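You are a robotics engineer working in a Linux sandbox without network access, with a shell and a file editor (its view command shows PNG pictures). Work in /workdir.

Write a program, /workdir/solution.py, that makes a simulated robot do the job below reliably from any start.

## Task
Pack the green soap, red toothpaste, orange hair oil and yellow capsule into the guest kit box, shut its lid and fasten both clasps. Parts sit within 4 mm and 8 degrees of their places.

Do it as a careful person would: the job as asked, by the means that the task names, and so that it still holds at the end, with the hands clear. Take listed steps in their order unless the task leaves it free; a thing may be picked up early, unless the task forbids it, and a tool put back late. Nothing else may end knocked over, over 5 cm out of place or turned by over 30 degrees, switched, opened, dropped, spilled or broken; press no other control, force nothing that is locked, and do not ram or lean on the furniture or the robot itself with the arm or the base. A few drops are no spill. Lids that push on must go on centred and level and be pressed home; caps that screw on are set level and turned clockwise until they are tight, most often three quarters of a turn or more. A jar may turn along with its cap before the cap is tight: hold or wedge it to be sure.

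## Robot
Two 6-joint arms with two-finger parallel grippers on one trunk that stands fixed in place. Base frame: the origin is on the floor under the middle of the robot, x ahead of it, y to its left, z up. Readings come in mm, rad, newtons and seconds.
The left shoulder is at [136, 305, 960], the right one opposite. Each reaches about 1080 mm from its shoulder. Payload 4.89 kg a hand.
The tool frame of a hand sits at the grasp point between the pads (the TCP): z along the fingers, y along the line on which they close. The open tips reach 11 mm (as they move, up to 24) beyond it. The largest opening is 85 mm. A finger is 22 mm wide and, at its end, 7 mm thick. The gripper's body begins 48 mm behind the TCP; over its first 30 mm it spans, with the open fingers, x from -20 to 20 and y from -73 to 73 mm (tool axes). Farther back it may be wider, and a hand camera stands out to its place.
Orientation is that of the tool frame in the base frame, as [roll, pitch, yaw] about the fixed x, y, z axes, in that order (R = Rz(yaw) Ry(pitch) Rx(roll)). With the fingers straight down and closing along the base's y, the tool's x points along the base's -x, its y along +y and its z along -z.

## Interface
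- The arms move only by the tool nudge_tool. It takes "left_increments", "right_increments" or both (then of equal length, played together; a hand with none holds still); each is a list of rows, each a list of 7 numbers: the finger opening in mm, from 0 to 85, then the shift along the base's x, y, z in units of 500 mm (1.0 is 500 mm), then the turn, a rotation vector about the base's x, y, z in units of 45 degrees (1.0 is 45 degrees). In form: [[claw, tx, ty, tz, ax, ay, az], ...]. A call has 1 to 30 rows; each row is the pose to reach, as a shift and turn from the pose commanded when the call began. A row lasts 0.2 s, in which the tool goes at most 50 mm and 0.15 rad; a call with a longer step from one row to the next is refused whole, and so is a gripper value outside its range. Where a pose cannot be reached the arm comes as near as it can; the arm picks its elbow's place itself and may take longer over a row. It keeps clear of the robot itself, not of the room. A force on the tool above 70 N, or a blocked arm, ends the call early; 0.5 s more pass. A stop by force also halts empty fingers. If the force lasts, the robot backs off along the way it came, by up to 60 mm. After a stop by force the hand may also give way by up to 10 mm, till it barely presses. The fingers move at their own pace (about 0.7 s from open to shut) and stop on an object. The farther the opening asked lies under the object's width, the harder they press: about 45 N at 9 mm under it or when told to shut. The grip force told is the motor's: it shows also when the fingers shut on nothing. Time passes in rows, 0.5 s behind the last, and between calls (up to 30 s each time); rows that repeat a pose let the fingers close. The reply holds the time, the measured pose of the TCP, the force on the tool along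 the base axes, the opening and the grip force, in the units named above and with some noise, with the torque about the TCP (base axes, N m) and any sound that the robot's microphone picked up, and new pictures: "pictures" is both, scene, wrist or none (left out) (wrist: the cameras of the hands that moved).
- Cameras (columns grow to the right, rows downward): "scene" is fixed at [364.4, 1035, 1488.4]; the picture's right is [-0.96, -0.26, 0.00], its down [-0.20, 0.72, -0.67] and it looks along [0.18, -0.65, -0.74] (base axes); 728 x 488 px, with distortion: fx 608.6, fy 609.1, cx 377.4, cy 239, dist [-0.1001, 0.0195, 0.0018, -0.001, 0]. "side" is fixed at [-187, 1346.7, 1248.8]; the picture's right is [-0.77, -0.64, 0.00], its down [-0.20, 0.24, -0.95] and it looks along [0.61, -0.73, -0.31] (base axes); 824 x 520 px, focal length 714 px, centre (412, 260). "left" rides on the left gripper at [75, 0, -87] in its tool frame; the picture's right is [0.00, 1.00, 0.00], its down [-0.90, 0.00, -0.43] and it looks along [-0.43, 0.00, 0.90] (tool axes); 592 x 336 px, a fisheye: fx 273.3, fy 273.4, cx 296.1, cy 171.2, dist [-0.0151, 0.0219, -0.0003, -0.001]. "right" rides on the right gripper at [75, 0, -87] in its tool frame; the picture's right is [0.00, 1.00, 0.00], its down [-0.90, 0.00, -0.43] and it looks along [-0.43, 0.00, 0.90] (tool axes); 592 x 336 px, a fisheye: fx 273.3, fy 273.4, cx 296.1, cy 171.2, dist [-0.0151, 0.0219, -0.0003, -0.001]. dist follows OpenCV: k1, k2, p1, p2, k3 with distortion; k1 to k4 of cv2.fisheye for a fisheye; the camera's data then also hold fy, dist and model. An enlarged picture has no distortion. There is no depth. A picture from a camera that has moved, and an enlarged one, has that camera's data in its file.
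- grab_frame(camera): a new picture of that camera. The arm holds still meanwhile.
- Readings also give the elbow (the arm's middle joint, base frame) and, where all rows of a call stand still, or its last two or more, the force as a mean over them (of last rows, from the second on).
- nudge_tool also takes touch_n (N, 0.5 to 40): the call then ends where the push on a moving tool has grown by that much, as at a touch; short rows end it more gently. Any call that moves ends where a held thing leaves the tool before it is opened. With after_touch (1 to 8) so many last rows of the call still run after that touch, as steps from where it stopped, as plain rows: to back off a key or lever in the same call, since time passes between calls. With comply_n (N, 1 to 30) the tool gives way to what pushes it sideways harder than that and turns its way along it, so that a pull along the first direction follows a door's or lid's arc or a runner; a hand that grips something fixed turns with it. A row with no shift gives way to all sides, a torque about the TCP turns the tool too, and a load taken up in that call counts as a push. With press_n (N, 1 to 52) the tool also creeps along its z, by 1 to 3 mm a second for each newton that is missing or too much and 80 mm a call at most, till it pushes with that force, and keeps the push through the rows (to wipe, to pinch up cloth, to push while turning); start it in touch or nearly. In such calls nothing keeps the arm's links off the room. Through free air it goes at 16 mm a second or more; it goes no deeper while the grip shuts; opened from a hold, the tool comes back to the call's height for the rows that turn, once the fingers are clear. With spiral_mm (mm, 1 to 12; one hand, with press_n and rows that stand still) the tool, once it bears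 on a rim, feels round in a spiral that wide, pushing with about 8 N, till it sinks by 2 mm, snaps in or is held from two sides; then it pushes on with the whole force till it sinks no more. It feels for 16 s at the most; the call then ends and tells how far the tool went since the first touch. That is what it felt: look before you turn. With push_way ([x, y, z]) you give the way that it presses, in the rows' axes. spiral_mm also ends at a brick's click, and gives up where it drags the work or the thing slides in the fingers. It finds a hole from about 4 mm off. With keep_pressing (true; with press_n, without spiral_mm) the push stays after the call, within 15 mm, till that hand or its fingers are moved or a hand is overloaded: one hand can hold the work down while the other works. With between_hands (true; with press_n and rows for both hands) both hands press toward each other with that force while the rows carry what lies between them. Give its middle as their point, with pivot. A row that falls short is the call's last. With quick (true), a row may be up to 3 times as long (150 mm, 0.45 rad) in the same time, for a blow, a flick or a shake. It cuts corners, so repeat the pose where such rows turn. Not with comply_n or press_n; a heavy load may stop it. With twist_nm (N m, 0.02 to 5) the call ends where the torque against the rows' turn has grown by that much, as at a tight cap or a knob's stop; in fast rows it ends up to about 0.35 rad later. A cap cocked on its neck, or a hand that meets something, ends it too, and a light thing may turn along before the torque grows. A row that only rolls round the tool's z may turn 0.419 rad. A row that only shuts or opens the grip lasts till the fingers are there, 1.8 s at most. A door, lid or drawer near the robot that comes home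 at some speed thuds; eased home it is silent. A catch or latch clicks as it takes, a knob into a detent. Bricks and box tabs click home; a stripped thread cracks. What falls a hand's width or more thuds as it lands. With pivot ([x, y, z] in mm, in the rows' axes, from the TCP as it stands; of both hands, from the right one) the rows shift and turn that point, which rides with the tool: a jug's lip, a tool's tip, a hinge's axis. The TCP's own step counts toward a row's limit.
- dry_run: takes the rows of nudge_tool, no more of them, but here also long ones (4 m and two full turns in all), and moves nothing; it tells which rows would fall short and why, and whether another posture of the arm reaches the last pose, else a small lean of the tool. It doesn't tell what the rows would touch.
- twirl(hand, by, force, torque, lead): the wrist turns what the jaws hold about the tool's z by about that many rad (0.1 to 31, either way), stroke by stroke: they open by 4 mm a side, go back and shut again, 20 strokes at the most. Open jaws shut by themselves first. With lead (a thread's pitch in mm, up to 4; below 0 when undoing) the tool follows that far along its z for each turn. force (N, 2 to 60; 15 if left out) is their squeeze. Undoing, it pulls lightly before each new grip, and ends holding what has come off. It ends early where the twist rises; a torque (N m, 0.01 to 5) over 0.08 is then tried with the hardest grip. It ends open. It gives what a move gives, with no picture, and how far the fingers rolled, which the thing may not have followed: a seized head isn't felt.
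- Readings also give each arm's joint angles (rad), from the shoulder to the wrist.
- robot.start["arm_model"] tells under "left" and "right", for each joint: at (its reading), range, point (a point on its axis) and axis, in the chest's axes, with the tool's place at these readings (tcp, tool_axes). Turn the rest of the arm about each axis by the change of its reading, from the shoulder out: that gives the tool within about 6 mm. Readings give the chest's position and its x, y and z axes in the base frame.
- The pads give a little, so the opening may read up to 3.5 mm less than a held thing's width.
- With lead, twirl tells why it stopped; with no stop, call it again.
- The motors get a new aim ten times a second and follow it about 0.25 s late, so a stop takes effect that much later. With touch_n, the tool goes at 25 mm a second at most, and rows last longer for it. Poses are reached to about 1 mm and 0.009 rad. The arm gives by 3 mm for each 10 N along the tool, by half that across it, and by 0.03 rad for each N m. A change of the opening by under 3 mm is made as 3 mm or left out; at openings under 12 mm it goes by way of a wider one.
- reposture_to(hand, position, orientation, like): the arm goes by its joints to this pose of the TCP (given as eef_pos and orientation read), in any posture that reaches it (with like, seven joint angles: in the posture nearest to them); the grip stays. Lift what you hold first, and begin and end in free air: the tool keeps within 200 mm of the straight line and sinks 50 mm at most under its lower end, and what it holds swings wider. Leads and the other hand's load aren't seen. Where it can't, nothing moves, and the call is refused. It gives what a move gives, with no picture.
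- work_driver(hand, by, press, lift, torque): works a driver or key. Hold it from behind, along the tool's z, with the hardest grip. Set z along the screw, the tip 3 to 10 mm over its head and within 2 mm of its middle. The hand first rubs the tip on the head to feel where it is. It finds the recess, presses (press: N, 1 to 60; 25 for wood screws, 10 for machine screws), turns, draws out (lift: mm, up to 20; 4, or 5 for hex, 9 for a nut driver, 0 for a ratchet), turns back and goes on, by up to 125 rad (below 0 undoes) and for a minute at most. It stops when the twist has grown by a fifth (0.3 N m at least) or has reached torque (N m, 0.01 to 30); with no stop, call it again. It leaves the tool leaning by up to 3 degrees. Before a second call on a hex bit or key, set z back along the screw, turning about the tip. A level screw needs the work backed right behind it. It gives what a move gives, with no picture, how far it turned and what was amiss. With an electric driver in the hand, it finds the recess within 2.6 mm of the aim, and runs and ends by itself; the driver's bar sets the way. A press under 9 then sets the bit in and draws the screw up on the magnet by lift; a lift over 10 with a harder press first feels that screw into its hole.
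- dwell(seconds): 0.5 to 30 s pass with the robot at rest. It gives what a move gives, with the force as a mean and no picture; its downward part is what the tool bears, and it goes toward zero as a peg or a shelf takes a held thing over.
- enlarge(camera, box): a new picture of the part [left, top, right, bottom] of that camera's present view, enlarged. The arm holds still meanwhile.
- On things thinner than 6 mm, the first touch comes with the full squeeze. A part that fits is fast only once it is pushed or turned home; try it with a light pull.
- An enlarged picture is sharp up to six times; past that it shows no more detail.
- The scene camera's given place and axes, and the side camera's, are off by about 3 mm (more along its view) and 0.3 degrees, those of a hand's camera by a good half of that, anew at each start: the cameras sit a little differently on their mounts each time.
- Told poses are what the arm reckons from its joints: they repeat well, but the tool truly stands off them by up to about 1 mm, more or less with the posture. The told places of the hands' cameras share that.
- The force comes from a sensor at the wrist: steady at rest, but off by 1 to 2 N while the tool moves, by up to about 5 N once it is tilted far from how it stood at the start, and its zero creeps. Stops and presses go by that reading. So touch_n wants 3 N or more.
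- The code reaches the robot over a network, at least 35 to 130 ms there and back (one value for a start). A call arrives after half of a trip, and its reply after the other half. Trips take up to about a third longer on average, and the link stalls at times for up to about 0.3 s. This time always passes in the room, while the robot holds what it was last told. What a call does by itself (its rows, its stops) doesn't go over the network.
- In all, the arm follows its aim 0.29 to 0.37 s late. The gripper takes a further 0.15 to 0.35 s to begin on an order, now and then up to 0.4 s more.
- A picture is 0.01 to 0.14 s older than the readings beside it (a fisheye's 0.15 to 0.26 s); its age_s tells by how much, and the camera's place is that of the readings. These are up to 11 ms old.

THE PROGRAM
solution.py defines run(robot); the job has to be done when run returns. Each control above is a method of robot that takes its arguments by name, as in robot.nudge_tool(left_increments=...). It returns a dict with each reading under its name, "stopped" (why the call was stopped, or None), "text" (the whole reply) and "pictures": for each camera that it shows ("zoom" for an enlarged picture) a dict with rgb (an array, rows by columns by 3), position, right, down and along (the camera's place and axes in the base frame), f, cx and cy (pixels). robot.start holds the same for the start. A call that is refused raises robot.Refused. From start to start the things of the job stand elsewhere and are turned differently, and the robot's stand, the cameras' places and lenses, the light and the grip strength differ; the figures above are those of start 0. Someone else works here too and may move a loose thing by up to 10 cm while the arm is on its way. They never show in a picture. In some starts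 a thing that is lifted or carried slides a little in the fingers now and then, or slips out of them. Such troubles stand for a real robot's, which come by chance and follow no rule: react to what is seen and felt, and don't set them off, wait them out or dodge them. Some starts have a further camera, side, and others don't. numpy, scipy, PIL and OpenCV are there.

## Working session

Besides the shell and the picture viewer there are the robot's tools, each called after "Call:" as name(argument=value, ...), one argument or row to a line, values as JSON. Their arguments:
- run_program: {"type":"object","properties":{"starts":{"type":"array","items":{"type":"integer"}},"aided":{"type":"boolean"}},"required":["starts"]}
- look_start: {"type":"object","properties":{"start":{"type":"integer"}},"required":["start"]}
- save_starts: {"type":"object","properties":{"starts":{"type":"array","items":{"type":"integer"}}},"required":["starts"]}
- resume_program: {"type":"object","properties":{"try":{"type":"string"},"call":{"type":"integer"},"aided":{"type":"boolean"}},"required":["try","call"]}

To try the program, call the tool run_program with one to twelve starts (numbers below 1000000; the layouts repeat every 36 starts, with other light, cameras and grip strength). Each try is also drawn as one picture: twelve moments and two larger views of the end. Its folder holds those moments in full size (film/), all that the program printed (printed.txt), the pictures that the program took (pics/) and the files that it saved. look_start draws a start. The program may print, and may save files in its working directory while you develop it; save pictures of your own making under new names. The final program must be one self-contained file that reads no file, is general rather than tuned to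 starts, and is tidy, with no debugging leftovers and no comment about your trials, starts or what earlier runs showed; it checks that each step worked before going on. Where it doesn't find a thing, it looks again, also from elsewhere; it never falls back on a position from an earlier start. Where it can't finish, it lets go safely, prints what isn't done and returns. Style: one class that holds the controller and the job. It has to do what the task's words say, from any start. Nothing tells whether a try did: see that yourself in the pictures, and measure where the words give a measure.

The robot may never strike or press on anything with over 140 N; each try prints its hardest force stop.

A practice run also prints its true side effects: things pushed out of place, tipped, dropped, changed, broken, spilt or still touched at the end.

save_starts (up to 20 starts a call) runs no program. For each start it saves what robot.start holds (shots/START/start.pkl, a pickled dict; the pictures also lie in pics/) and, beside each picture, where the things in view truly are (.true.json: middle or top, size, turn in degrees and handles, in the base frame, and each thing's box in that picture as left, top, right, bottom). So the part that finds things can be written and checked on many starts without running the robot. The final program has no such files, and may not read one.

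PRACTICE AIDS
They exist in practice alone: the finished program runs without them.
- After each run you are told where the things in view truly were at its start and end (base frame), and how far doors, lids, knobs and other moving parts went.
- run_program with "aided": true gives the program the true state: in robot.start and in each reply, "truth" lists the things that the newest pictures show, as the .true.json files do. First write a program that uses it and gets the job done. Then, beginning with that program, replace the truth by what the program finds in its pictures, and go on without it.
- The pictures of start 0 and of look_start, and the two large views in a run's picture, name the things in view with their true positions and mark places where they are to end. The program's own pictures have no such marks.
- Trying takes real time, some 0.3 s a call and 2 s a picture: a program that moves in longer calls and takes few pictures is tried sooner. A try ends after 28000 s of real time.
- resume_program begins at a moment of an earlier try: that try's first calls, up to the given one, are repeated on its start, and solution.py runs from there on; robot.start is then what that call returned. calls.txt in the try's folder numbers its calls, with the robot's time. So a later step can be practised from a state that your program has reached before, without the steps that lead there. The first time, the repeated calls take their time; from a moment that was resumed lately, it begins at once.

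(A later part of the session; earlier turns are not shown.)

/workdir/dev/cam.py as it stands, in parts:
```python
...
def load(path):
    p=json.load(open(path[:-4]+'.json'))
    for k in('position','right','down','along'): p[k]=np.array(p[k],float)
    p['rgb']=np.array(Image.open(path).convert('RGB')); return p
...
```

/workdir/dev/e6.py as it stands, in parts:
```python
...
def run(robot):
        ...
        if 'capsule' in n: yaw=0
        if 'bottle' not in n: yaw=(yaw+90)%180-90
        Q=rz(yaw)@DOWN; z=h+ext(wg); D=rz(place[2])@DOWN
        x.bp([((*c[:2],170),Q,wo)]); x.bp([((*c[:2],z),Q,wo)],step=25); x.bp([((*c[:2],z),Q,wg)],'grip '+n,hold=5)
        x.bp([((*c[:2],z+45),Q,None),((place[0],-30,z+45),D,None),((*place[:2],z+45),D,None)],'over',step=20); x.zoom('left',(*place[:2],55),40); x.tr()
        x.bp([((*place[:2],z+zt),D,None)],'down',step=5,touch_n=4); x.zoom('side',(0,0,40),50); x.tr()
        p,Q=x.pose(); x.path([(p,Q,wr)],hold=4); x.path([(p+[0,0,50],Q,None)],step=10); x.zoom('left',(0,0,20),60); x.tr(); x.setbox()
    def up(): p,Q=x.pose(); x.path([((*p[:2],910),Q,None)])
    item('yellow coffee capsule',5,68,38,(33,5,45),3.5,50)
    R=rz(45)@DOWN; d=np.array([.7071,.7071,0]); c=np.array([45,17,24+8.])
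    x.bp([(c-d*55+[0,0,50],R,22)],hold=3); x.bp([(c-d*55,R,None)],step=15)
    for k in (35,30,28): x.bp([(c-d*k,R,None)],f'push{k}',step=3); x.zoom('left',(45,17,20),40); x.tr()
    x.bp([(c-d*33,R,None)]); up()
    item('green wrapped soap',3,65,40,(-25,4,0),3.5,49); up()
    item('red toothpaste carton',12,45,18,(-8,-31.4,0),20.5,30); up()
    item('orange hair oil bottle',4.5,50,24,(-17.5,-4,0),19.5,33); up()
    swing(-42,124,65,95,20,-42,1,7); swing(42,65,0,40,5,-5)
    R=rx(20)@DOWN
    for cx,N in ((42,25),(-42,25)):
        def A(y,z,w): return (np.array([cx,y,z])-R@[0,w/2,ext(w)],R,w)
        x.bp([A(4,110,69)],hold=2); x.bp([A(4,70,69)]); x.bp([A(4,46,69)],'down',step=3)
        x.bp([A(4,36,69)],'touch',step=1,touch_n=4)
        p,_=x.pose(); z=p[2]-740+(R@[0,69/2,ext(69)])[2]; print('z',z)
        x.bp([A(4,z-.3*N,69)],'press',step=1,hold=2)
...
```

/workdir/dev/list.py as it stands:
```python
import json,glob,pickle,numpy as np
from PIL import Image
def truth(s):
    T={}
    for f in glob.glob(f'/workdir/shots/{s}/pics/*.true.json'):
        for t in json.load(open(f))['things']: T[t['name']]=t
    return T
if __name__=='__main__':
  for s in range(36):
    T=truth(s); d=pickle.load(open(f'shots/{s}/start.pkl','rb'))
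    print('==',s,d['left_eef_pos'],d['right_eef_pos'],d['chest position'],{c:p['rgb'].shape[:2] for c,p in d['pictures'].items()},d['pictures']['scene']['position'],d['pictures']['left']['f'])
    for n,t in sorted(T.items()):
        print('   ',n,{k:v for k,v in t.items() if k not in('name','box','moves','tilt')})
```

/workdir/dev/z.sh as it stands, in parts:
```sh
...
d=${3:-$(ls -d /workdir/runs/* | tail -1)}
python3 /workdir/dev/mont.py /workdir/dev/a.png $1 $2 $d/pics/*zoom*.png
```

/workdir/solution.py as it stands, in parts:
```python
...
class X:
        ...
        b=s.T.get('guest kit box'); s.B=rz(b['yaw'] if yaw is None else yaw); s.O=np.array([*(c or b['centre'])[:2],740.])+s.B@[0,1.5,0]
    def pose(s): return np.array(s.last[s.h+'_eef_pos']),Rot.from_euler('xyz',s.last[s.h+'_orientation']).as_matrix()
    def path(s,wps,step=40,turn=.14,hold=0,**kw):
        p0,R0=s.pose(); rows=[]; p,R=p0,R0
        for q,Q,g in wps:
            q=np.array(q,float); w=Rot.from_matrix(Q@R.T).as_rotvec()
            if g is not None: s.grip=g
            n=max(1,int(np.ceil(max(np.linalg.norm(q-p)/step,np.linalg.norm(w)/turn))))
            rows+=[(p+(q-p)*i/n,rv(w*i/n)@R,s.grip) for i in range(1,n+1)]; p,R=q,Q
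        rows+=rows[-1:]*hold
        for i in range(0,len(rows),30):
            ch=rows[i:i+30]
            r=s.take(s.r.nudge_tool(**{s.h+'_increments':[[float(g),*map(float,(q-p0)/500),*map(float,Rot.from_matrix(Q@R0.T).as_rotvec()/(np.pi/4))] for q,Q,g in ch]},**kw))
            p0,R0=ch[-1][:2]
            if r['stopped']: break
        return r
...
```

```bash
cd /workdir && cat $(ls -d runs/* | tail -1)/log.txt | cut -c1-420
```

```text
{'stopped': None, 'text': "right hand would fall short: row 1 (row 1: the arm would meet the robot's body; short by 53.0 mm and 0.0 rad; another posture of the arm reaches the last pose)", 'right hand would fall short': "row 1 (row 1: the arm would meet the robot's body; short by 53.0 mm and 0.0 rad; another posture of the arm reaches the last pose)", 'truth': [{'name': 'guest kit box', 'centre': [342.0, -441.0, 756.
{'stopped': None, 'text': 'every row is in reach', 'every row is in reach': '', 'truth': [{'name': 'guest kit box', 'centre': [342.0, -441.0, 756.0], 'size': [147.0, 94.0, 32.0], 'yaw': -69.0, 'tilt': 0, 'foot_top_z': [740.0, 771.0]}, {'name': 'red toothpaste carton', 'centre': [771.0, -541.0, 749.0], 'size': [110.0, 21.0, 19.0], 'yaw': -34.0, 'tilt': 0, 'foot_top_z': [740.0, 759.0]}, {'name': 'green wrapped soap', '
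770 0 380 every row is in reach
770 0 340 every row is in reach
770 0 310 every row is in reach
770 0 280 every row is in reach
770 0 250 right hand would fall short: row 1 (row 1: the arm would meet the robot's body; short by 24.0 mm and 0.0 rad; no clear posture rea
770 0 220 right hand would fall short: row 1 (row 1: the arm would meet the robot's body; short by 53.0 mm and 0.0 rad; another posture of t
770 90 380 every row is in reach
770 90 340 every row is in reach
770 90 310 every row is in reach
770 90 280 every row is in reach
770 90 250 right hand would fall short: row 1 (row 1: the arm would meet the robot's body; short by 24.0 mm and 0.14 rad; no clear posture re
770 90 220 right hand would fall short: row 1 (row 1: the arm would meet the robot's body; short by 53.0 mm and 0.297 rad; another posture of
770 -90 380 every row is in reach
770 -90 340 every row is in reach
770 -90 310 every row is in reach
770 -90 280 every row is in reach
770 -90 250 right hand would fall short: row 1 (row 1: the arm would meet the robot's body; short by 24.0 mm and 0.157 rad; no clear posture r
770 -90 220 right hand would fall short: row 1 (row 1: the arm would meet the robot's body; short by 54.0 mm and 0.297 rad; another posture of
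770 -170 380 every row is in reach
770 -170 340 every row is in reach
770 -170 310 every row is in reach
770 -170 280 every row is in reach
770 -170 250 right hand would fall short: row 1 (row 1: the arm would meet the robot's body; short by 25.0 mm and 0.279 rad; no clear posture r
770 -170 220 right hand would fall short: row 1 (row 1: the arm would meet the robot's body; short by 54.0 mm and 0.559 rad; another posture of
915 0 380 every row is in reach
915 0 340 every row is in reach
915 0 310 every row is in reach
915 0 280 every row is in reach
915 0 250 every row is in reach
915 0 220 every row is in reach
915 90 380 every row is in reach
915 90 340 every row is in reach
915 90 310 every row is in reach
915 90 280 every row is in reach
915 90 250 every row is in reach
915 90 220 every row is in reach
915 -90 380 every row is in reach
915 -90 340 every row is in reach
915 -90 310 every row is in reach
915 -90 280 every row is in reach
915 -90 250 every row is in reach
915 -90 220 every row is in reach
915 -170 380 every row is in reach
915 -170 340 every row is in reach
915 -170 310 every row is in reach
915 -170 280 every row is in reach
915 -170 250 every row is in reach
915 -170 220 every row is in reach
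far 900 every row is in reach
far 915 every row is in reach
far 925 every row is in reach
far 935 right hand would fall short: row 1 (row 1: joint 3 at its end (1 is at the shoulder); short by 10.0 mm and 0.0 rad; no clear postu
over t 12.3 p [  0.61  25.47 169.2 ] F [-0.24  1.06  0.8 ] w 70.5 0.0 []
near t 14.2 p [-0.53 24.73 64.8 ] F [-0.74  1.14  1.3 ] w 70.5 0.0 []
   truth: guestbox [-0.  -1.5 16. ] -69.0 0; rightclasp  95.0 ; guestlid  -0.0 
touch t 16.7 p [-0.02 25.5  58.2 ] F [-0.67  1.33  1.7 ] w 70.5 0.2 ['stopped in row 10 (right hand): the force on the tool changed by as mu']
press t 18.0 p [-0.02 25.5  58.1 ] F [-1.24  0.69  3.9 ] w 70.5 0.2 []
drag t 20.6 p [14.3  62.53 57.8 ] F [-1.33 -1.52  7.1 ] w 70.5 0.7 []
   truth: guestbox [13.4 36.2 16. ] -69.0 0; rightclasp  95.0 ; guestlid  -0.0 ; leftclasp  95.0 
turn t 23.5 p [14.65 62.61 57.8 ] F [-1.38  0.31  7.3 ] w 70.5 1.7 []
   truth: guestbox [ 9.7 37.6 16. ] -78.0 0; rightclasp  95.0 ; guestlid  -0.0 ; leftclasp  95.0 
   truth: guestbox [ 9.7 37.6 16. ] -78.0 0; rightclasp  95.0 ; guestlid  -0.0 ; leftclasp  95.0 
```

```bash
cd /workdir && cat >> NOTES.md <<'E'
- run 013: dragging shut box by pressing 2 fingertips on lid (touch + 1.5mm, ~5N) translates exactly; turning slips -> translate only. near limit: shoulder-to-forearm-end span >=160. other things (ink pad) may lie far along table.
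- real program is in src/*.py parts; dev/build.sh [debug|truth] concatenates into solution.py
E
mkdir -p src && cat > src/a_head.py <<'E'
"""Pack the guest kit box as its leaflet shows, shut the lid and fasten both clasps.

Lengths are in mm and angles in degrees. A pose is a 4 x 4 matrix. The frame of a
thing lies in the middle of its underside, with x along its length; the y axis of
the box points to its hinge.
"""
from itertools import product
from types import SimpleNamespace as Record

import cv2
import numpy as np
from numpy.linalg import inv, norm
from scipy import ndimage
from scipy.spatial.transform import Rotation

TABLE = 740.0
CRUISE = 190.0
CARRY = 42.0
HANDS = ("left", "right")
DOWN = np.diag([-1.0, 1.0, -1.0, 1.0])

FLOOR = 3.5
LID_TOP = 41.4
HINGE = np.array([0.0, 47.5, 32.0])
CLASPS = (42.0, -42.0)
HALF_OPEN = 65.0
OPEN = 124.0

# In packing order. place: where it belongs in the box; release: where the hand lets it
# go; heading: of the hand there; tips: height of the fingertips over its underside;
# jaws: the openings to approach, to squeeze, that it reads when held, and to let go.
ITEMS = {
    "capsule": Record(size=(50, 50, 27), place=(45.1, 17.0, FLOOR), release=(33.0, 5.0, FLOOR),
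                      heading=45, tips=5.0, jaws=(68, 38, 40.9, 50)),
    "soap": Record(size=(88, 45, 16), place=(-25.2, 3.9, FLOOR), release=(-25.2, 3.9, FLOOR),
                   heading=0, tips=5.0, jaws=(65, 40, 44.8, 48)),
    "toothpaste": Record(size=(110, 21, 19), place=(-8.0, -31.4, FLOOR), release=(-8.0, -31.4, 20.5),
                         heading=0, tips=12.0, jaws=(45, 18, 20.7, 30)),
    "hair oil": Record(size=(105, 27, 17), place=(-17.5, -4.0, 19.5), release=(-17.5, -4.0, 19.5),
                       heading=0, tips=4.5, jaws=(50, 24, 27.2, 33)),
}


def shift(x=0.0, y=0.0, z=0.0):
    pose = np.eye(4)
    pose[:3, 3] = x, y, z
    return pose


def spin(x=0.0, y=0.0, z=0.0):
    pose = np.eye(4)
    pose[:3, :3] = cv2.Rodrigues(np.radians([x, y, z]))[0]
    return pose


def on_table(x, y, yaw):
    return shift(x, y, TABLE) @ spin(z=yaw)


def apply(pose, points):
    return np.asarray(points, float) @ pose[:3, :3].T + pose[:3, 3]


def yaw_of(pose):
    return np.degrees(np.arctan2(pose[1, 0], pose[0, 0]))


def tilt_of(pose):
    return np.degrees(np.arccos(np.clip(pose[2, 2], -1, 1)))


def wrap(angle, period=360):
    return (angle + period / 2) % period - period / 2


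def unit(vectors):
    return vectors / (norm(vectors, axis=-1, keepdims=True) + 1e-9)


def between(start, end):
    """The shift and the rotation vector that lead from one pose to another."""
    turn = Rotation.from_matrix(end[:3, :3] @ start[:3, :3].T)
    return end[:3, 3] - start[:3, 3], turn.as_rotvec(degrees=True)


def tip_reach(width):
    """How far the fingertips stand beyond the TCP at this opening."""
    return np.sqrt(57.5 ** 2 - (width / 2 - 5.5) ** 2) - 33


def lid_pose(angle):
    return shift(*HINGE) @ spin(x=-angle) @ shift(*-HINGE)


E
cat > src/b_motion.py <<'E'
class GuestKitPacker:
    """The controller and the job. A step that did not work raises RuntimeError."""

    def __init__(self, robot):
        self.robot = robot
        self.readings = dict(robot.start)
        self.cameras = robot.start["pictures"]
        chest = np.array(robot.start["chest position"], float)
        self.shoulder = {hand: chest + robot.start["arm_model"][hand]["point"][0] for hand in HANDS}
        self.mount = {hand: inv(self.tool(hand)) @ self.camera_pose(self.cameras[hand]) for hand in HANDS}
        self.mount_error = {}
        self.grip = dict.fromkeys(HANDS, 85.0)
        self.hand = self.packer = HANDS[0]
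        self.leaflet = self.box = self.held = None
        self.table_map = np.zeros((240, 140), bool)
        self.lid = 0.0
        self.folds = dict.fromkeys(CLASPS, 95.0)
        self.items = {}
        self.slid = np.zeros(2)
        self.undone = [f"packing the {name}" for name in ITEMS] + ["shutting the lid", "fastening the clasps"]

    # Moving

    def tool(self, hand=None):
        hand = hand or self.hand
        pose = shift(*self.readings[f"{hand}_eef_pos"])
        pose[:3, :3] = Rotation.from_euler("xyz", self.readings[f"{hand}_orientation"]).as_matrix()
        return pose

    def width(self):
        return self.readings[f"{self.hand}_width"]

    def follow(self, poses, grip=None, step=45.0, turn=8.0, hold=0, **options):
        """Move straight from pose to pose; returns why the move stopped early, if it did."""
        if grip is not None:
            self.grip[self.hand] = float(grip)
        origin = last = self.tool()
        rows = []
        for pose in poses:
            offset, rotation = between(last, pose)
            count = int(max(1, np.ceil(max(norm(offset) / step, norm(rotation) / turn) - 0.01)))
            for part in np.arange(1, count + 1) / count:
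                row = spin(*rotation * part) @ last
                row[:3, 3] = last[:3, 3] + offset * part
                rows.append(row)
            last = pose
        rows += rows[-1:] * hold
        for first in range(0, len(rows), 30):
            batch = rows[first:first + 30]
            steps = [between(origin, row) for row in batch]
            increments = [np.r_[self.grip[self.hand], d / 500, r / 45].tolist() for d, r in steps]
            self.readings.update(self.robot.nudge_tool(**{f"{self.hand}_increments": increments}, **options))
            if self.readings["stopped"]:
                break
            origin = batch[-1]
        return self.readings["stopped"]

    def move(self, *poses, **options):
        """A move that has to arrive."""
        stopped = self.follow(poses, **options)
        offset, rotation = between(self.tool(), poses[-1])
        if stopped or norm(offset) > 5 or norm(rotation) > 3:
            raise RuntimeError(stopped or "the hand fell short")

    def lower(self, pose, slack=2.0, step=5.0):
        """Feel the way down to a pose; a touch more than slack above it is a failure."""
        self.follow([pose], step=step, touch_n=4)
        if self.tool()[2, 3] > pose[2, 3] + slack:
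            raise RuntimeError("the hand met something on its way down")

    def jaws(self, width):
        self.follow([self.tool()], grip=width, hold=3)

    def rise(self, height):
        self.move(shift(z=height) @ self.tool(), step=15)

    def travel(self, goal, grip=None):
        """Go to a pose round whatever stands in the way."""
        grip = self.grip[self.hand] if grip is None else grip
        self.move(*self.route(goal, grip), grip=grip, hold=1)

    def park(self):
        """Lift the hand and draw it in before its shoulder."""
        outward = np.sign(self.shoulder[self.hand][1])
        rest = shift(*self.shoulder[self.hand] + (320, 10 * outward, 150)) @ DOWN
        if self.leaflet is None:
            self.follow([shift(z=max(0, rest[2, 3] - self.tool()[2, 3])) @ self.tool(), rest], hold=1)
        else:
            self.travel(rest, 85)

    def use(self, hand):
        if hand != self.hand:
            self.park()
            self.hand = hand

    # Reach and room

    def posture(self, hand, poses):
        """The elbow-up inverse kinematics of a stack of tool poses."""
        shoulder = self.shoulder[hand]
        sideways = -134 * np.sign(shoulder[1])
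        across, along = poses[:, :3, 0], poses[:, :3, 2]
        wrist = poses[:, :3, 3] - 242 * along
        x, y, _ = (wrist - shoulder).T
        azimuth = np.arctan2(y, x) - np.arcsin(np.clip(sideways / np.hypot(x, y), -1, 1))
        ahead = np.stack([np.cos(azimuth), np.sin(azimuth), 0 * x], 1)
        normal = np.cross((0, 0, 1), ahead)
        link = unit(np.cross(along, normal))
        forearm = wrist - 100 * link - sideways * normal - shoulder
        span = norm(forearm, axis=1)
        slope = (np.arctan2(forearm[:, 2], (forearm * ahead).sum(1))
                 + np.arccos(np.clip((425 ** 2 + span ** 2 - 392 ** 2) / (850 * span), -1, 1)))
        elbow = 425 * (np.cos(slope)[:, None] * ahead + np.outer(np.sin(slope), (0, 0, 1)))
        roll = np.arctan2((np.cross(link, across) * along).sum(1), -(link * across).sum(1))
        links = [wrist - 100 * link] + [shoulder + forearm + (elbow - forearm) * k / 5 for k in range(6)]
        return Record(azimuth=np.degrees(azimuth), roll=np.degrees(roll), span=span, links=np.stack(links, 1))

    def spheres(self, hand, poses, width, load=None):
        """Centres (pose by sphere) and radii of spheres that cover the hand, its load and the arm."""
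        half, tip = width / 2, tip_reach(width)
        finger = [(7, half + 4, tip - 4, 4), (4, half + 8, tip - 18, 9), (0, half + 13, tip - 34, 14),
                  (0, half + 19, tip - 50, 16), (0, 46 + half / 3, -62, 18)]
        balls = [(a * x, b * y, z, r) for x, y, z, r in finger for a in (1, -1)[:1 + (x > 0)] for b in (1, -1)]
        balls += [(0, 0, -90, 42), (0, 0, -135, 45), (0, 0, -185, 45), (0, 0, -242, 58),
                  (78, 0, -95, 28), (50, 0, -120, 22), (-48, 0, -115, 26)]
        if load:
            length, breadth, height = ITEMS[load.name].size
            corners = product(np.linspace(8 - length / 2, length / 2 - 8, 4), (8 - breadth / 2, breadth / 2 - 8))
            balls += [(*apply(load.pose, (x, y, 10)), 10) for x, y in corners]
        balls = np.array(balls)
        centres = balls[:, :3] @ poses[:, :3, :3].transpose(0, 2, 1) + poses[:, None, :3, 3]
        links = self.posture(hand, poses).links
        return np.concatenate([centres, links], 1), np.r_[balls[:, 3], 62, 70, 48, 48, 48, 55, 75]

    def room(self, poses, width, blocks, hand=None, load=None):
        """For each tool pose, the least margin to the arm's limits, the other arm and the blocks."""
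        hand, poses = hand or self.hand, np.array(poses)
        arm = self.posture(hand, poses)
        centres, radii = self.spheres(hand, poses, width, load)
        margins = [812 - arm.span, arm.span - 160, 2 * (171 - abs(arm.roll))]
        for pose, low, high in blocks:
            local = apply(inv(pose), centres)
            outside = np.maximum(np.array(low) - local, local - high)
            gaps = norm(np.maximum(outside, 0), axis=2) + np.minimum(outside.max(2), 0)
            margins.append((gaps - radii).min(1))
        return np.min(margins, axis=0)

    def fixed_blocks(self, hand=None):
        """The leaflet, the wall behind it and the resting arm, each as (pose, low corner, high corner)."""
        idle = self.shoulder[HANDS[(hand or self.hand) == HANDS[0]]]
        return [(self.leaflet @ spin(x=60), (-220, -5, -12), (220, 315, 8)),
                (self.leaflet, (-220, 60, 0), (220, 200, 100)),
                (self.leaflet, (-2000, 200, -500), (2000, 900, 2000)),
                (shift(*idle), (100, -115, 120), (390, 115, 500))]

    def box_blocks(self, box, lid):
        """The box and its lid with the clasps; a half-open lid has one of them folded in."""
        return [(box, (-76, -48, 0), (76, 50, 32)),
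                (box @ lid_pose(lid), (-77, -70, 31), (77, 48, 43)),
                (box @ lid_pose(lid), (34, -64, 18), (50, -46, 36))]

    def item_blocks(self, but=None):
        sizes = {name: np.array(ITEMS[name].size) for name in self.items if name != but}
        return [(self.items[name], size * (-0.5, -0.5, 0) - 2, size * (0.5, 0.5, 1) + 2)
                for name, size in sizes.items()]

    def all_blocks(self, but=None):
        box = [] if self.box is None else self.box_blocks(self.box, self.lid)
        return self.fixed_blocks() + box + self.item_blocks(but)

    def roomiest(self, options, width, blocks, hand=None):
        """Of several lists of poses, the first with ample room, else the one with most: index and room."""
        rooms = [min(12, self.room(poses, width, blocks, hand).min()) for poses in options]
        return int(np.argmax(rooms)), max(rooms)

    def choose(self, options, width, what):
        """Of several lists of poses in the box's frame, the one to work with."""
        index, room = self.roomiest([self.box @ poses for poses in options], width, self.fixed_blocks())
        if room < -4:
            raise RuntimeError(f"there is no room to {what}")
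        return options[index]

    def path(self, start, goal, corners, shares):
        """Rows from start over corners to goal, with these shares of the turn done at the corners."""
        ends = np.array([start, goal])
        arm = self.posture(self.hand, ends)
        axes = np.cross((0, 0, -1), ends[:, :3, 2])
        leans = unit(axes) * np.degrees(np.arccos(np.clip(-ends[:, 2, 2:3], -1, 1)))
        first, last = (yaw_of(spin(*-lean) @ end @ DOWN) for lean, end in zip(leans, ends))
        by_joints = np.diff(arm.roll + arm.azimuth)[0]
        turn = by_joints + wrap(last - first - by_joints)
        keys = np.c_[np.vstack([start[:3, 3], *corners, goal[:3, 3]]), np.r_[0, shares, 1]]
        steps = np.diff(keys, axis=0)
        sweep = np.hypot(turn, norm(leans[1] - leans[0]))
        counts = np.ceil(np.maximum(norm(steps[:, :3], axis=1) / (24 if self.held else 44),
                                    steps[:, 3] * sweep / (6 if self.held else 7.5)) + 1e-6)
        times = np.r_[0, np.cumsum(counts)]
        rows = np.stack([np.interp(np.arange(1, times[-1] + 1), times, column) for column in keys.T], 1)
        share = rows[:, 3:]
        rotations = (Rotation.from_rotvec(leans[0] + share * (leans[1] - leans[0]), degrees=True)
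                     * Rotation.from_rotvec((first + share * turn) * (0, 0, 1), degrees=True))
        poses = np.tile(np.eye(4), (len(rows), 1, 1))
        poses[:, :3, :3], poses[:, :3, 3] = rotations.as_matrix() @ DOWN[:3, :3], rows[:, :3]
        return poses

    def route(self, goal, grip):
        """The shortest clear path; a load stays low and over the table where it can."""
        start = self.tool()
        a, b = start[:3, 3], goal[:3, 3]
        shoulder = self.shoulder[self.hand][:2]
        middle = (a + b)[:2] / 2 if self.box is None else self.box[:2, 3]
        ring = [np.array([np.cos(angle), np.sin(angle)]) for angle in np.radians(range(0, 360, 30))]
        detours = [[]] + [[middle + radius * way] for radius in (110, 190, 270) for way in ring]
        detours += [[middle + 230 * ring[k], middle + 190 * ring[(k + side) % 12]]
                    for k in range(12) for side in (-2, 2)]
        inland = self.inland()
        level = max(a[2], b[2])
        plans = []
        for height, detour in product({level, max(level, TABLE + CRUISE), max(level, TABLE + 320)}, detours):
            reach = 100 + np.sqrt(810 ** 2 - (height + 242 - self.shoulder[self.hand][2]) ** 2)
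            ends = [end[:2] if height - end[2] < 20
                    else shoulder + (end[:2] - shoulder) * min(1, reach / norm(end[:2] - shoulder)) for end in (a, b)]
            corners = np.array([(*spot, height) for spot in [ends[0], *detour, ends[1]]])
            lengths = np.cumsum(norm(np.diff(np.vstack([a, corners, b]), axis=0), axis=1) + 1)
            cost = lengths[-1]
            if self.held:
                cost += 3 * (height - level) + sum(20 * max(0, 50 - inland[self.cell(spot)]) for spot in detour)
            even = (lengths[:-1] - lengths[0]) / (lengths[-2] - lengths[0])
            plans.append((cost, corners, even))
            if detour:
                plans += [(cost + 30, corners, np.ceil(even)), (cost + 30, corners, np.floor(even))]
        blocks = self.all_blocks(self.held and self.held.name)
        width = max(grip, self.width())
        at_ends = self.room([start, goal], width, blocks, load=self.held)
        best, most = None, -np.inf
        for _, corners, shares in sorted(plans, key=lambda plan: plan[0]):
            poses = self.path(start, goal, corners, shares)
            away = norm(poses[:, None, :3, 3] - np.array([a, b]), axis=2)
            wanted = np.minimum(6, (at_ends - 2 + 0.04 * away).min(1))
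            spare = (self.room(poses, width, blocks, load=self.held) - wanted).min()
            if spare > most:
                best, most = poses, spare
            if spare >= 0:
                break
        if most < -6:
            raise RuntimeError("there is no clear way for the hand")
        return best

E
cat > src/d_job.py <<'E'
    # The hand's poses at the box, in its frame; each function gives the ways to choose from

    def swing_ways(self, clasp, start, end, fold):
        """The lid is moved by a clasp pinched edge to edge.

        Up to half open the hand stays nearly upright and the clasp turns on its pin.
        Beyond that the hand turns with the lid and just lifts the box, which would tip otherwise.
        """
        upper = clasp == CLASPS[1]
        slope = np.radians(fold - 90 + start)
        outward = np.array([0, -np.cos(slope), np.sin(slope)])
        ways = []
        for extra, flip in product((0, 8, -8) if upper else (0,), (90, -90)):
            def hand(angle):
                return spin(x=105 + extra - angle if upper else 5 - angle / 6.5) @ spin(z=flip) @ DOWN
            pinch = 16 * outward + 4 * hand(start)[:3, 2] if slope < 0.6 else 9 * outward
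            grasp = shift(*pinch @ hand(start)[:3, :3] - (0, 0, tip_reach(11)))
            poses = []
            for part in np.linspace(0, 1, 20):
                angle = start + (end - start) * part
                lift = upper * (2 if end > start else 1) * min(1, 6 * part, 5.7 - 6 * part)
                poses.append(shift(*apply(lid_pose(angle), (clasp, -48, 37)) + (0, 0, lift)) @ hand(angle) @ grasp)
            ways.append(np.array(poses))
        return ways

    def fasten_ways(self, clasp):
        """One fingertip rests on the lid while the other stands before the clasp."""
        pose = shift(clasp, 4, LID_TOP) @ spin(x=20) @ DOWN @ shift(0, -69 / 2, -tip_reach(69))
        return [np.array([shift(z=55) @ pose, pose]) @ spin(z=flip) for flip in (0, 180)]

    def push_ways(self, start):
        """The capsule is pushed into its corner, cradled between the edges of the two fingers."""
        place = np.array(ITEMS["capsule"].place[:2])
        way = unit(place - start)
        heading = np.degrees(np.arctan2(way[1], way[0]))
        spots = [(*start - 37 * way, 50), (*start - 37 * way, 8), (*place - 28 * way, 8)]
        return [np.array([shift(*spot) @ spin(z=heading + flip) @ DOWN @ shift(z=-tip_reach(22)) for spot in spots])
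                for flip in (0, 180)]

    def grasp(self, name, heading, along=0.0, pitch=0.0, roll=0.0):
        """The tool's pose in the frame of an item that it holds."""
        item = ITEMS[name]
        height = item.tips + 11 * np.sin(np.radians(abs(pitch))) * (item.tips < 8)
        return (spin(z=heading) @ shift(along, 0, height) @ spin(y=pitch) @ spin(x=roll) @ DOWN
                @ shift(z=-tip_reach(item.jaws[2])))

    def release_poses(self, name):
        """The item's poses in the box as it is let go; only the bottle has a right way round."""
        item = ITEMS[name]
        return [shift(*item.release) @ spin(z=item.heading + flip) for flip in ((0,) if name == "hair oil" else (0, 180))]

    def headings(self, name):
        return range(0, 360, 30 if name == "capsule" else 180)

    def packing_grasp(self, name, pose, box, lid):
        """The best upright grasp that leads straight into the box: (room, grasp, release pose)."""
        width = ITEMS[name].jaws[0]
        fixed = self.fixed_blocks(self.packer)
        blocks = fixed + self.box_blocks(box, lid) + self.item_blocks(name)
        pairs = list(product([self.grasp(name, heading) for heading in self.headings(name)], self.release_poses(name)))
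        takes = np.array([pose @ grasp for grasp, _ in pairs])
        gives = np.array([box @ release @ grasp for grasp, release in pairs])
        rooms = np.min([self.room(lift @ poses, width, near, self.packer)
                        for lift in (shift(), shift(z=50)) for poses, near in ((takes, blocks), (gives, fixed))], axis=0)
        turns = abs(self.posture(self.packer, takes).roll - self.posture(self.packer, gives).roll)
        best = np.argmax(np.minimum(rooms, 10) - turns / 100)
        return (rooms[best], *pairs[best])

    def work_room(self, hand, box, ways):
        """The room of this hand in the tightest of its tasks at a box that stands there."""
        blocks = self.fixed_blocks(hand)
        least = np.inf
        for options in ways:
            least = min(least, self.roomiest([box @ poses for poses in options], 50, blocks, hand)[1])
            if least < 0:
                break
        return least

    def choose_station(self):
        """Choose the hand that packs, and the nearest place for the box where it has room to."""
        ways = [self.fasten_ways(clasp) for clasp in CLASPS]
        ways += [self.swing_ways(CLASPS[1], HALF_OPEN, OPEN + 4, 95), self.swing_ways(CLASPS[0], 0, HALF_OPEN, 95),
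                 self.push_ways(np.array(ITEMS["capsule"].release[:2]))]
        ways += [[np.array([shift(z=z) @ self.release_poses(name)[0] @ self.grasp(name, flip) for z in (0, 60)])
                  for flip in (0, 180)] for name in ITEMS]
        spots = np.array([self.box[:2, 3]] + [pose[:2, 3] for pose in self.items.values()])
        hands = sorted(HANDS, key=lambda hand: ((norm(spots - self.shoulder[hand][:2], axis=1) > 940).sum(),
                                                hand != self.packer))
        inland = self.inland()
        outline = list(product((-76, 76), (-70, 50), (0,)))
        for distance in (0, 15, 30, 45, 70, 100, 130, 160, 200):
            stations = [shift(*distance * spin(z=angle)[:3, 0]) @ self.box for angle in range(0, 360, 20)]
            stations = [box for box in stations if inland[self.cell(box[:2, 3])] > 85
                        and apply(inv(self.leaflet) @ box, outline)[:, 1].max() < -15] if distance else [self.box]
            for hand in hands:
                rooms = [self.work_room(hand, box, ways) for box in stations]
                if rooms and max(rooms) > 5:
                    self.packer = hand
                    return stations[np.argmax(rooms)]
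        raise RuntimeError("the box is out of reach")

    # Handling things

    def take(self, name, plan):
        """Pick an item up by the grasp that plan() gives for the place where it is last seen."""
        approach, squeeze, expected, _ = ITEMS[name].jaws
        for _ in range(4):
            self.travel(shift(z=50) @ self.items[name] @ plan(), approach)
            if not self.see_item(name):
                self.search_item(name)
                continue
            grasp = plan()
            target = self.items[name] @ grasp
            offset, rotation = between(self.tool(), target)
            if norm(offset[:2]) < 15 and norm(rotation) < 20:
                break
        else:
            raise RuntimeError(f"the {name} is not where it was seen")
        self.move(shift(z=45) @ target, shift(z=28) @ target, step=20)
        self.lower(target)
        self.jaws(squeeze)
        if abs(self.width() - expected) > 3.5:
            self.jaws(approach)
            raise RuntimeError(f"the fingers did not get the {name}")
        self.held = Record(name=name, pose=inv(grasp))
        self.rise(max(5, TABLE + CARRY - self.items[name][2, 3]))

    def set_down(self, pose):
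        """Lower the held item to a pose, let it go and draw the fingers out."""
        name = self.held.name
        self.lower(pose @ inv(self.held.pose), slack=3)
        self.jaws(ITEMS[name].jaws[3])
        self.items[name], self.held = pose, None
        self.rise(50)

    def loose_grasps(self, name):
        """Grasps that serve to move an item about the table, the plainest first."""
        options = product(self.headings(name), (0,) if name == "capsule" else (0, -14, 14),
                          (0, -10, 10, -20, 20), (0, -6, 6))
        return [self.grasp(name, *option) for option in sorted(options, key=lambda option: norm(option[1:]))]

    def relocate(self, name, station):
        """Move an item to a free spot from which it can be packed."""
        width = ITEMS[name].jaws[0]
        grasps = np.array(self.loose_grasps(name))

        def rooms(hand):
            blocks = self.fixed_blocks(hand) + self.box_blocks(self.box, self.lid) + self.item_blocks(name)
            return np.min([self.room(shift(z=z) @ self.items[name] @ grasps, width, blocks, hand) for z in (0, 50)], 0)

        def plan():
            if rooms(self.hand).max() < -3:
                raise RuntimeError(f"the fingers have no room at the {name}")
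            return grasps[np.argmax(np.minimum(rooms(self.hand), 6))]

        self.use(max(HANDS, key=lambda hand: min(rooms(hand).max(), 3) + (hand == self.packer)))
        self.take(name, plan)
        self.put_aside(station)

    def put_aside(self, station):
        """Set the held item down on the nearest spot that is clear of the work at the box."""
        name, grasp = self.held.name, inv(self.held.pose)
        here = self.tool() @ self.held.pose
        front = apply(station, (0, -60, 0))[:2]
        inland = self.inland()
        spots = [here[:2, 3] + step for step in product(range(-400, 401, 25), repeat=2)]
        spots = [(spot, turn) for spot in spots if inland[self.cell(spot)] > 75 for turn in (0, 50, -50)]
        spots.sort(key=lambda spot: norm(spot[0] - here[:2, 3]) + 0.7 * norm(spot[0] - front) + abs(spot[1]))
        poses = np.array([on_table(*spot, yaw_of(here) + turn) for spot, turn in spots])
        blocks = self.all_blocks(name) + self.track_blocks(station)
        rooms = np.min([self.room(shift(z=z) @ poses @ grasp, ITEMS[name].jaws[0], blocks, load=self.held)
                        for z in (0, 50)], axis=0)
        for pose in poses[rooms > 18]:
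            if self.packing_grasp(name, pose, station, OPEN)[0] > 9:
                self.travel(shift(z=CARRY) @ pose @ grasp)
                self.set_down(pose)
                return
        raise RuntimeError(f"there is no free spot for the {name}")

    def track_blocks(self, station):
        """The ground that the box covers on its way to its station."""
        offset = station[:3, 3] - self.box[:3, 3]
        return [(shift(*offset * part) @ self.box, (-76, -52, 0), (76, 50, 42)) for part in np.linspace(0, 1, 6)]

    def drag(self, spot, offset, width, turn=0.0):
        """Press both fingertips lightly on a surface and slide it; they stand along the x axis of spot."""
        end = shift(*offset) @ spot @ spin(z=turn)
        ways = [np.array([shift(z=35) @ spot, spot, end]) @ spin(z=flip) @ spin(y=pitch) @ DOWN
                @ shift(z=-tip_reach(width)) for pitch in (0, 12, -12) for flip in (90, -90)]
        index, room = self.roomiest(ways, width, self.fixed_blocks())
        if room < -4:
            raise RuntimeError("there is no room to slide it")
        above, start, end = ways[index]
        self.travel(above, width)
        self.lower(shift(z=6) @ start)
        if not self.follow([shift(z=-5) @ start], step=1, touch_n=3):
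            raise RuntimeError("the fingertips found nothing to slide")
        pressed = shift(z=-1.5) @ self.tool()
        self.move(pressed, end @ inv(start) @ pressed, step=max(1, min(8, norm(offset) / 6)), turn=1.5, hold=1)
        self.rise(40)

    def slide_box(self, station):
        """Slide the shut box to another place on the table."""
        for _ in range(3):
            before = self.box[:2, 3]
            if norm(station[:2, 3] - before) < 5:
                return
            self.drag(self.box @ shift(0, 8, LID_TOP), station[:2, 3] - before, 70)
            self.set_box(shift(*station[:2, 3] - before) @ self.box)
            self.inspect_box()
            self.slid += self.box[:2, 3] - before
        raise RuntimeError("the box does not slide")

    def approach_box(self, pose, width):
        """Go to a pose in the box's frame, and see from there that the box has not moved."""
        for _ in range(4):
            self.travel(self.box @ pose, width)
            if not self.see_box():
                self.inspect_box()
            elif norm(between(self.tool(), self.box @ pose)[0]) < 6:
                return
        raise RuntimeError("the box is not where it was seen")

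    def swing(self, clasp, end):
        """Take the lid by a clasp and swing it to an angle."""
        start, upper = self.lid, clasp == CLASPS[1]
        poses = self.choose(self.swing_ways(clasp, start, end, self.folds[clasp]), 30, "swing the lid")
        self.approach_box(shift(z=45) @ poses[0], 30)
        poses = self.box @ poses
        self.move(shift(z=35) @ poses[0], poses[0], step=12)
        self.jaws(7 if upper else 11)
        if not 11.8 < self.width() < 15:
            raise RuntimeError("the fingers did not get the clasp")
        self.move(*poses[1:])
        self.lid = end
        if not upper:
            self.folds[clasp] = np.clip(self.folds[clasp] - (end - start) * 5.5 / 6.5, 25, 95)
        self.jaws(30)
        self.rise(45)
        self.inspect_box()

    def pack(self, name):
        """Carry an item from the table into the box."""
        chosen = Record()

        def plan():
            room, grasp, chosen.release = self.packing_grasp(name, self.items[name], self.box, self.lid)
            if room < 0:
                raise RuntimeError(f"the {name} has to be moved first")
            return grasp

        if self.packing_grasp(name, self.items[name], self.box, self.lid)[0] < 0:
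            self.relocate(name, self.box)
            self.use(self.packer)
        self.take(name, plan)
        hover = shift(z=CARRY - chosen.release[2, 3]) @ chosen.release
        self.approach_box(hover @ inv(self.held.pose), None)
        self.see_held()
        self.move(self.box @ hover @ inv(self.held.pose), hold=1)
        self.set_down(self.box @ chosen.release)

    def error(self, name):
        """How far an item lies from its place, in the box's axes, and how far it is turned."""
        pose = inv(self.box) @ self.items[name]
        turn = 0 if name == "capsule" else wrap(yaw_of(pose), 360 / len(self.release_poses(name)))
        return pose[:3, 3] - ITEMS[name].place, turn

    def in_place(self, name, slack):
        offset, turn = self.error(name)
        return norm(offset) < slack and np.hypot(turn, tilt_of(self.items[name])) < 2 * slack

    def in_box(self, name):
        return (abs(apply(inv(self.box), self.items[name][:3, 3])[:2]) < (76, 48)).all()

    def adjust(self, name):
        """Bring an item that lies in the box to its place."""
        offset, turn = self.error(name)
        if name == "capsule" and offset[:2].max() < 0.5:
            poses = self.choose(self.push_ways(offset[:2] + ITEMS[name].place[:2]), 22, "push the capsule")
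            self.approach_box(poses[0], 22)
            above, start, end = self.box @ poses
            self.move(above)
            self.lower(start)
            self.move(end, step=3, hold=1)
            self.move(shift(*4 * unit(start[:3, 3] - end[:3, 3])) @ end)
            self.rise(45)
        else:
            length, _, height = ITEMS[name].size
            spot = self.items[name] @ shift(-15 * (name == "hair oil"), 0, height)
            self.drag(spot, -self.box[:2, :2] @ offset[:2], 36 if length > 60 else 0, -turn)
        self.items[name] = shift(*-self.box[:3, :3] @ offset) @ self.items[name] @ spin(z=-turn)

    def fasten(self, clasp):
        """Press the lid home with one finger and snap the clasp shut with the other."""
        above, pose = self.choose(self.fasten_ways(clasp), 69, "fasten the clasp")
        self.approach_box(above, 69)
        pose = self.box @ pose
        self.move(self.box @ above, shift(z=29) @ pose)
        self.move(shift(z=5) @ pose, step=3)
        if not self.follow([shift(z=-6) @ pose], step=1, touch_n=4):
            raise RuntimeError("the finger did not find the lid")
        touching = self.tool()
        self.follow([shift(z=-7.5) @ touching], step=1, hold=2)
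        self.follow([shift(*2.6 * self.box[:3, 1]) @ self.tool()], grip=63, step=1, hold=3)
        clicked = "click" in self.readings["text"]
        self.follow([shift(z=3) @ touching], grip=70, hold=2)
        self.rise(55)
        self.folds[clasp] = 0.0 if clicked else 30.0

    # The job

    def prepare(self):
        """Put the box where a hand can work at it, and clear what it or its lid would block."""
        self.choose_station()
        self.use(self.packer)
        self.calibrate()
        station = self.choose_station()
        for name in ITEMS:
            length, breadth, _ = ITEMS[name].size
            outline = list(product(np.linspace(-length / 2, length / 2, 7), (-breadth / 2, breadth / 2), (5,)))
            points = [(apply(inv(pose) @ self.items[name], outline), np.array(low), np.array(high))
                      for pose, low, high in self.track_blocks(station)[1:]]
            in_track = any(((local > low - 10) & (local < high + 10)).all(1).any() for local, low, high in points)
            if in_track or self.packing_grasp(name, self.items[name], station, OPEN + 3)[0] < 4:
                self.relocate(name, station)
        self.use(self.packer)
        self.calibrate()
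        self.slide_box(station)

    def open_lid(self):
        for _ in range(5):
            if self.lid > OPEN - 5:
                return
            self.swing(*((CLASPS[0], HALF_OPEN) if self.lid < HALF_OPEN - 10 else (CLASPS[1], OPEN)))
        raise RuntimeError("the lid does not open")

    def fill(self):
        """Pack the items in order, and look after each move at all that lie in the box."""
        moves = dict.fromkeys(ITEMS, 0)
        while True:
            self.open_lid()
            last = max([0] + [index for index, name in enumerate(ITEMS) if self.in_box(name)])
            amiss = [name for index, name in enumerate(ITEMS)
                     if not self.in_place(name, 2.0 if index >= last and moves[name] < 4 else 3.4)]
            self.undone = [f"packing the {name}" for name in amiss] + self.undone[-2:]
            if not amiss:
                return
            name = amiss[0]
            moves[name] += 1
            if moves[name] > 6:
                raise RuntimeError(f"the {name} does not go into its place")
            (self.adjust if self.in_box(name) else self.pack)(name)
            self.inspect_box()

    def shut_lid(self):
        for _ in range(5):
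            if self.lid < 8:
                self.undone.remove("shutting the lid")
                return
            self.swing(*((CLASPS[1], HALF_OPEN) if self.lid > HALF_OPEN + 12 else (CLASPS[0], 0.0)))
        raise RuntimeError("the lid does not shut")

    def fasten_clasps(self):
        for clasp in CLASPS:
            if self.folds[clasp] > 12:
                self.fasten(clasp)
        self.inspect_clasps()
        if max(self.folds.values()) > 12:
            raise RuntimeError("a clasp is still open")
        self.undone.remove("fastening the clasps")

    def restore_box(self):
        if norm(self.slid) > 20:
            self.slide_box(shift(*-self.slid) @ self.box)

    def let_go(self):
        """After a mishap: set down what is still held, open the fingers and draw them clear."""
        if self.held:
            name = self.held.name
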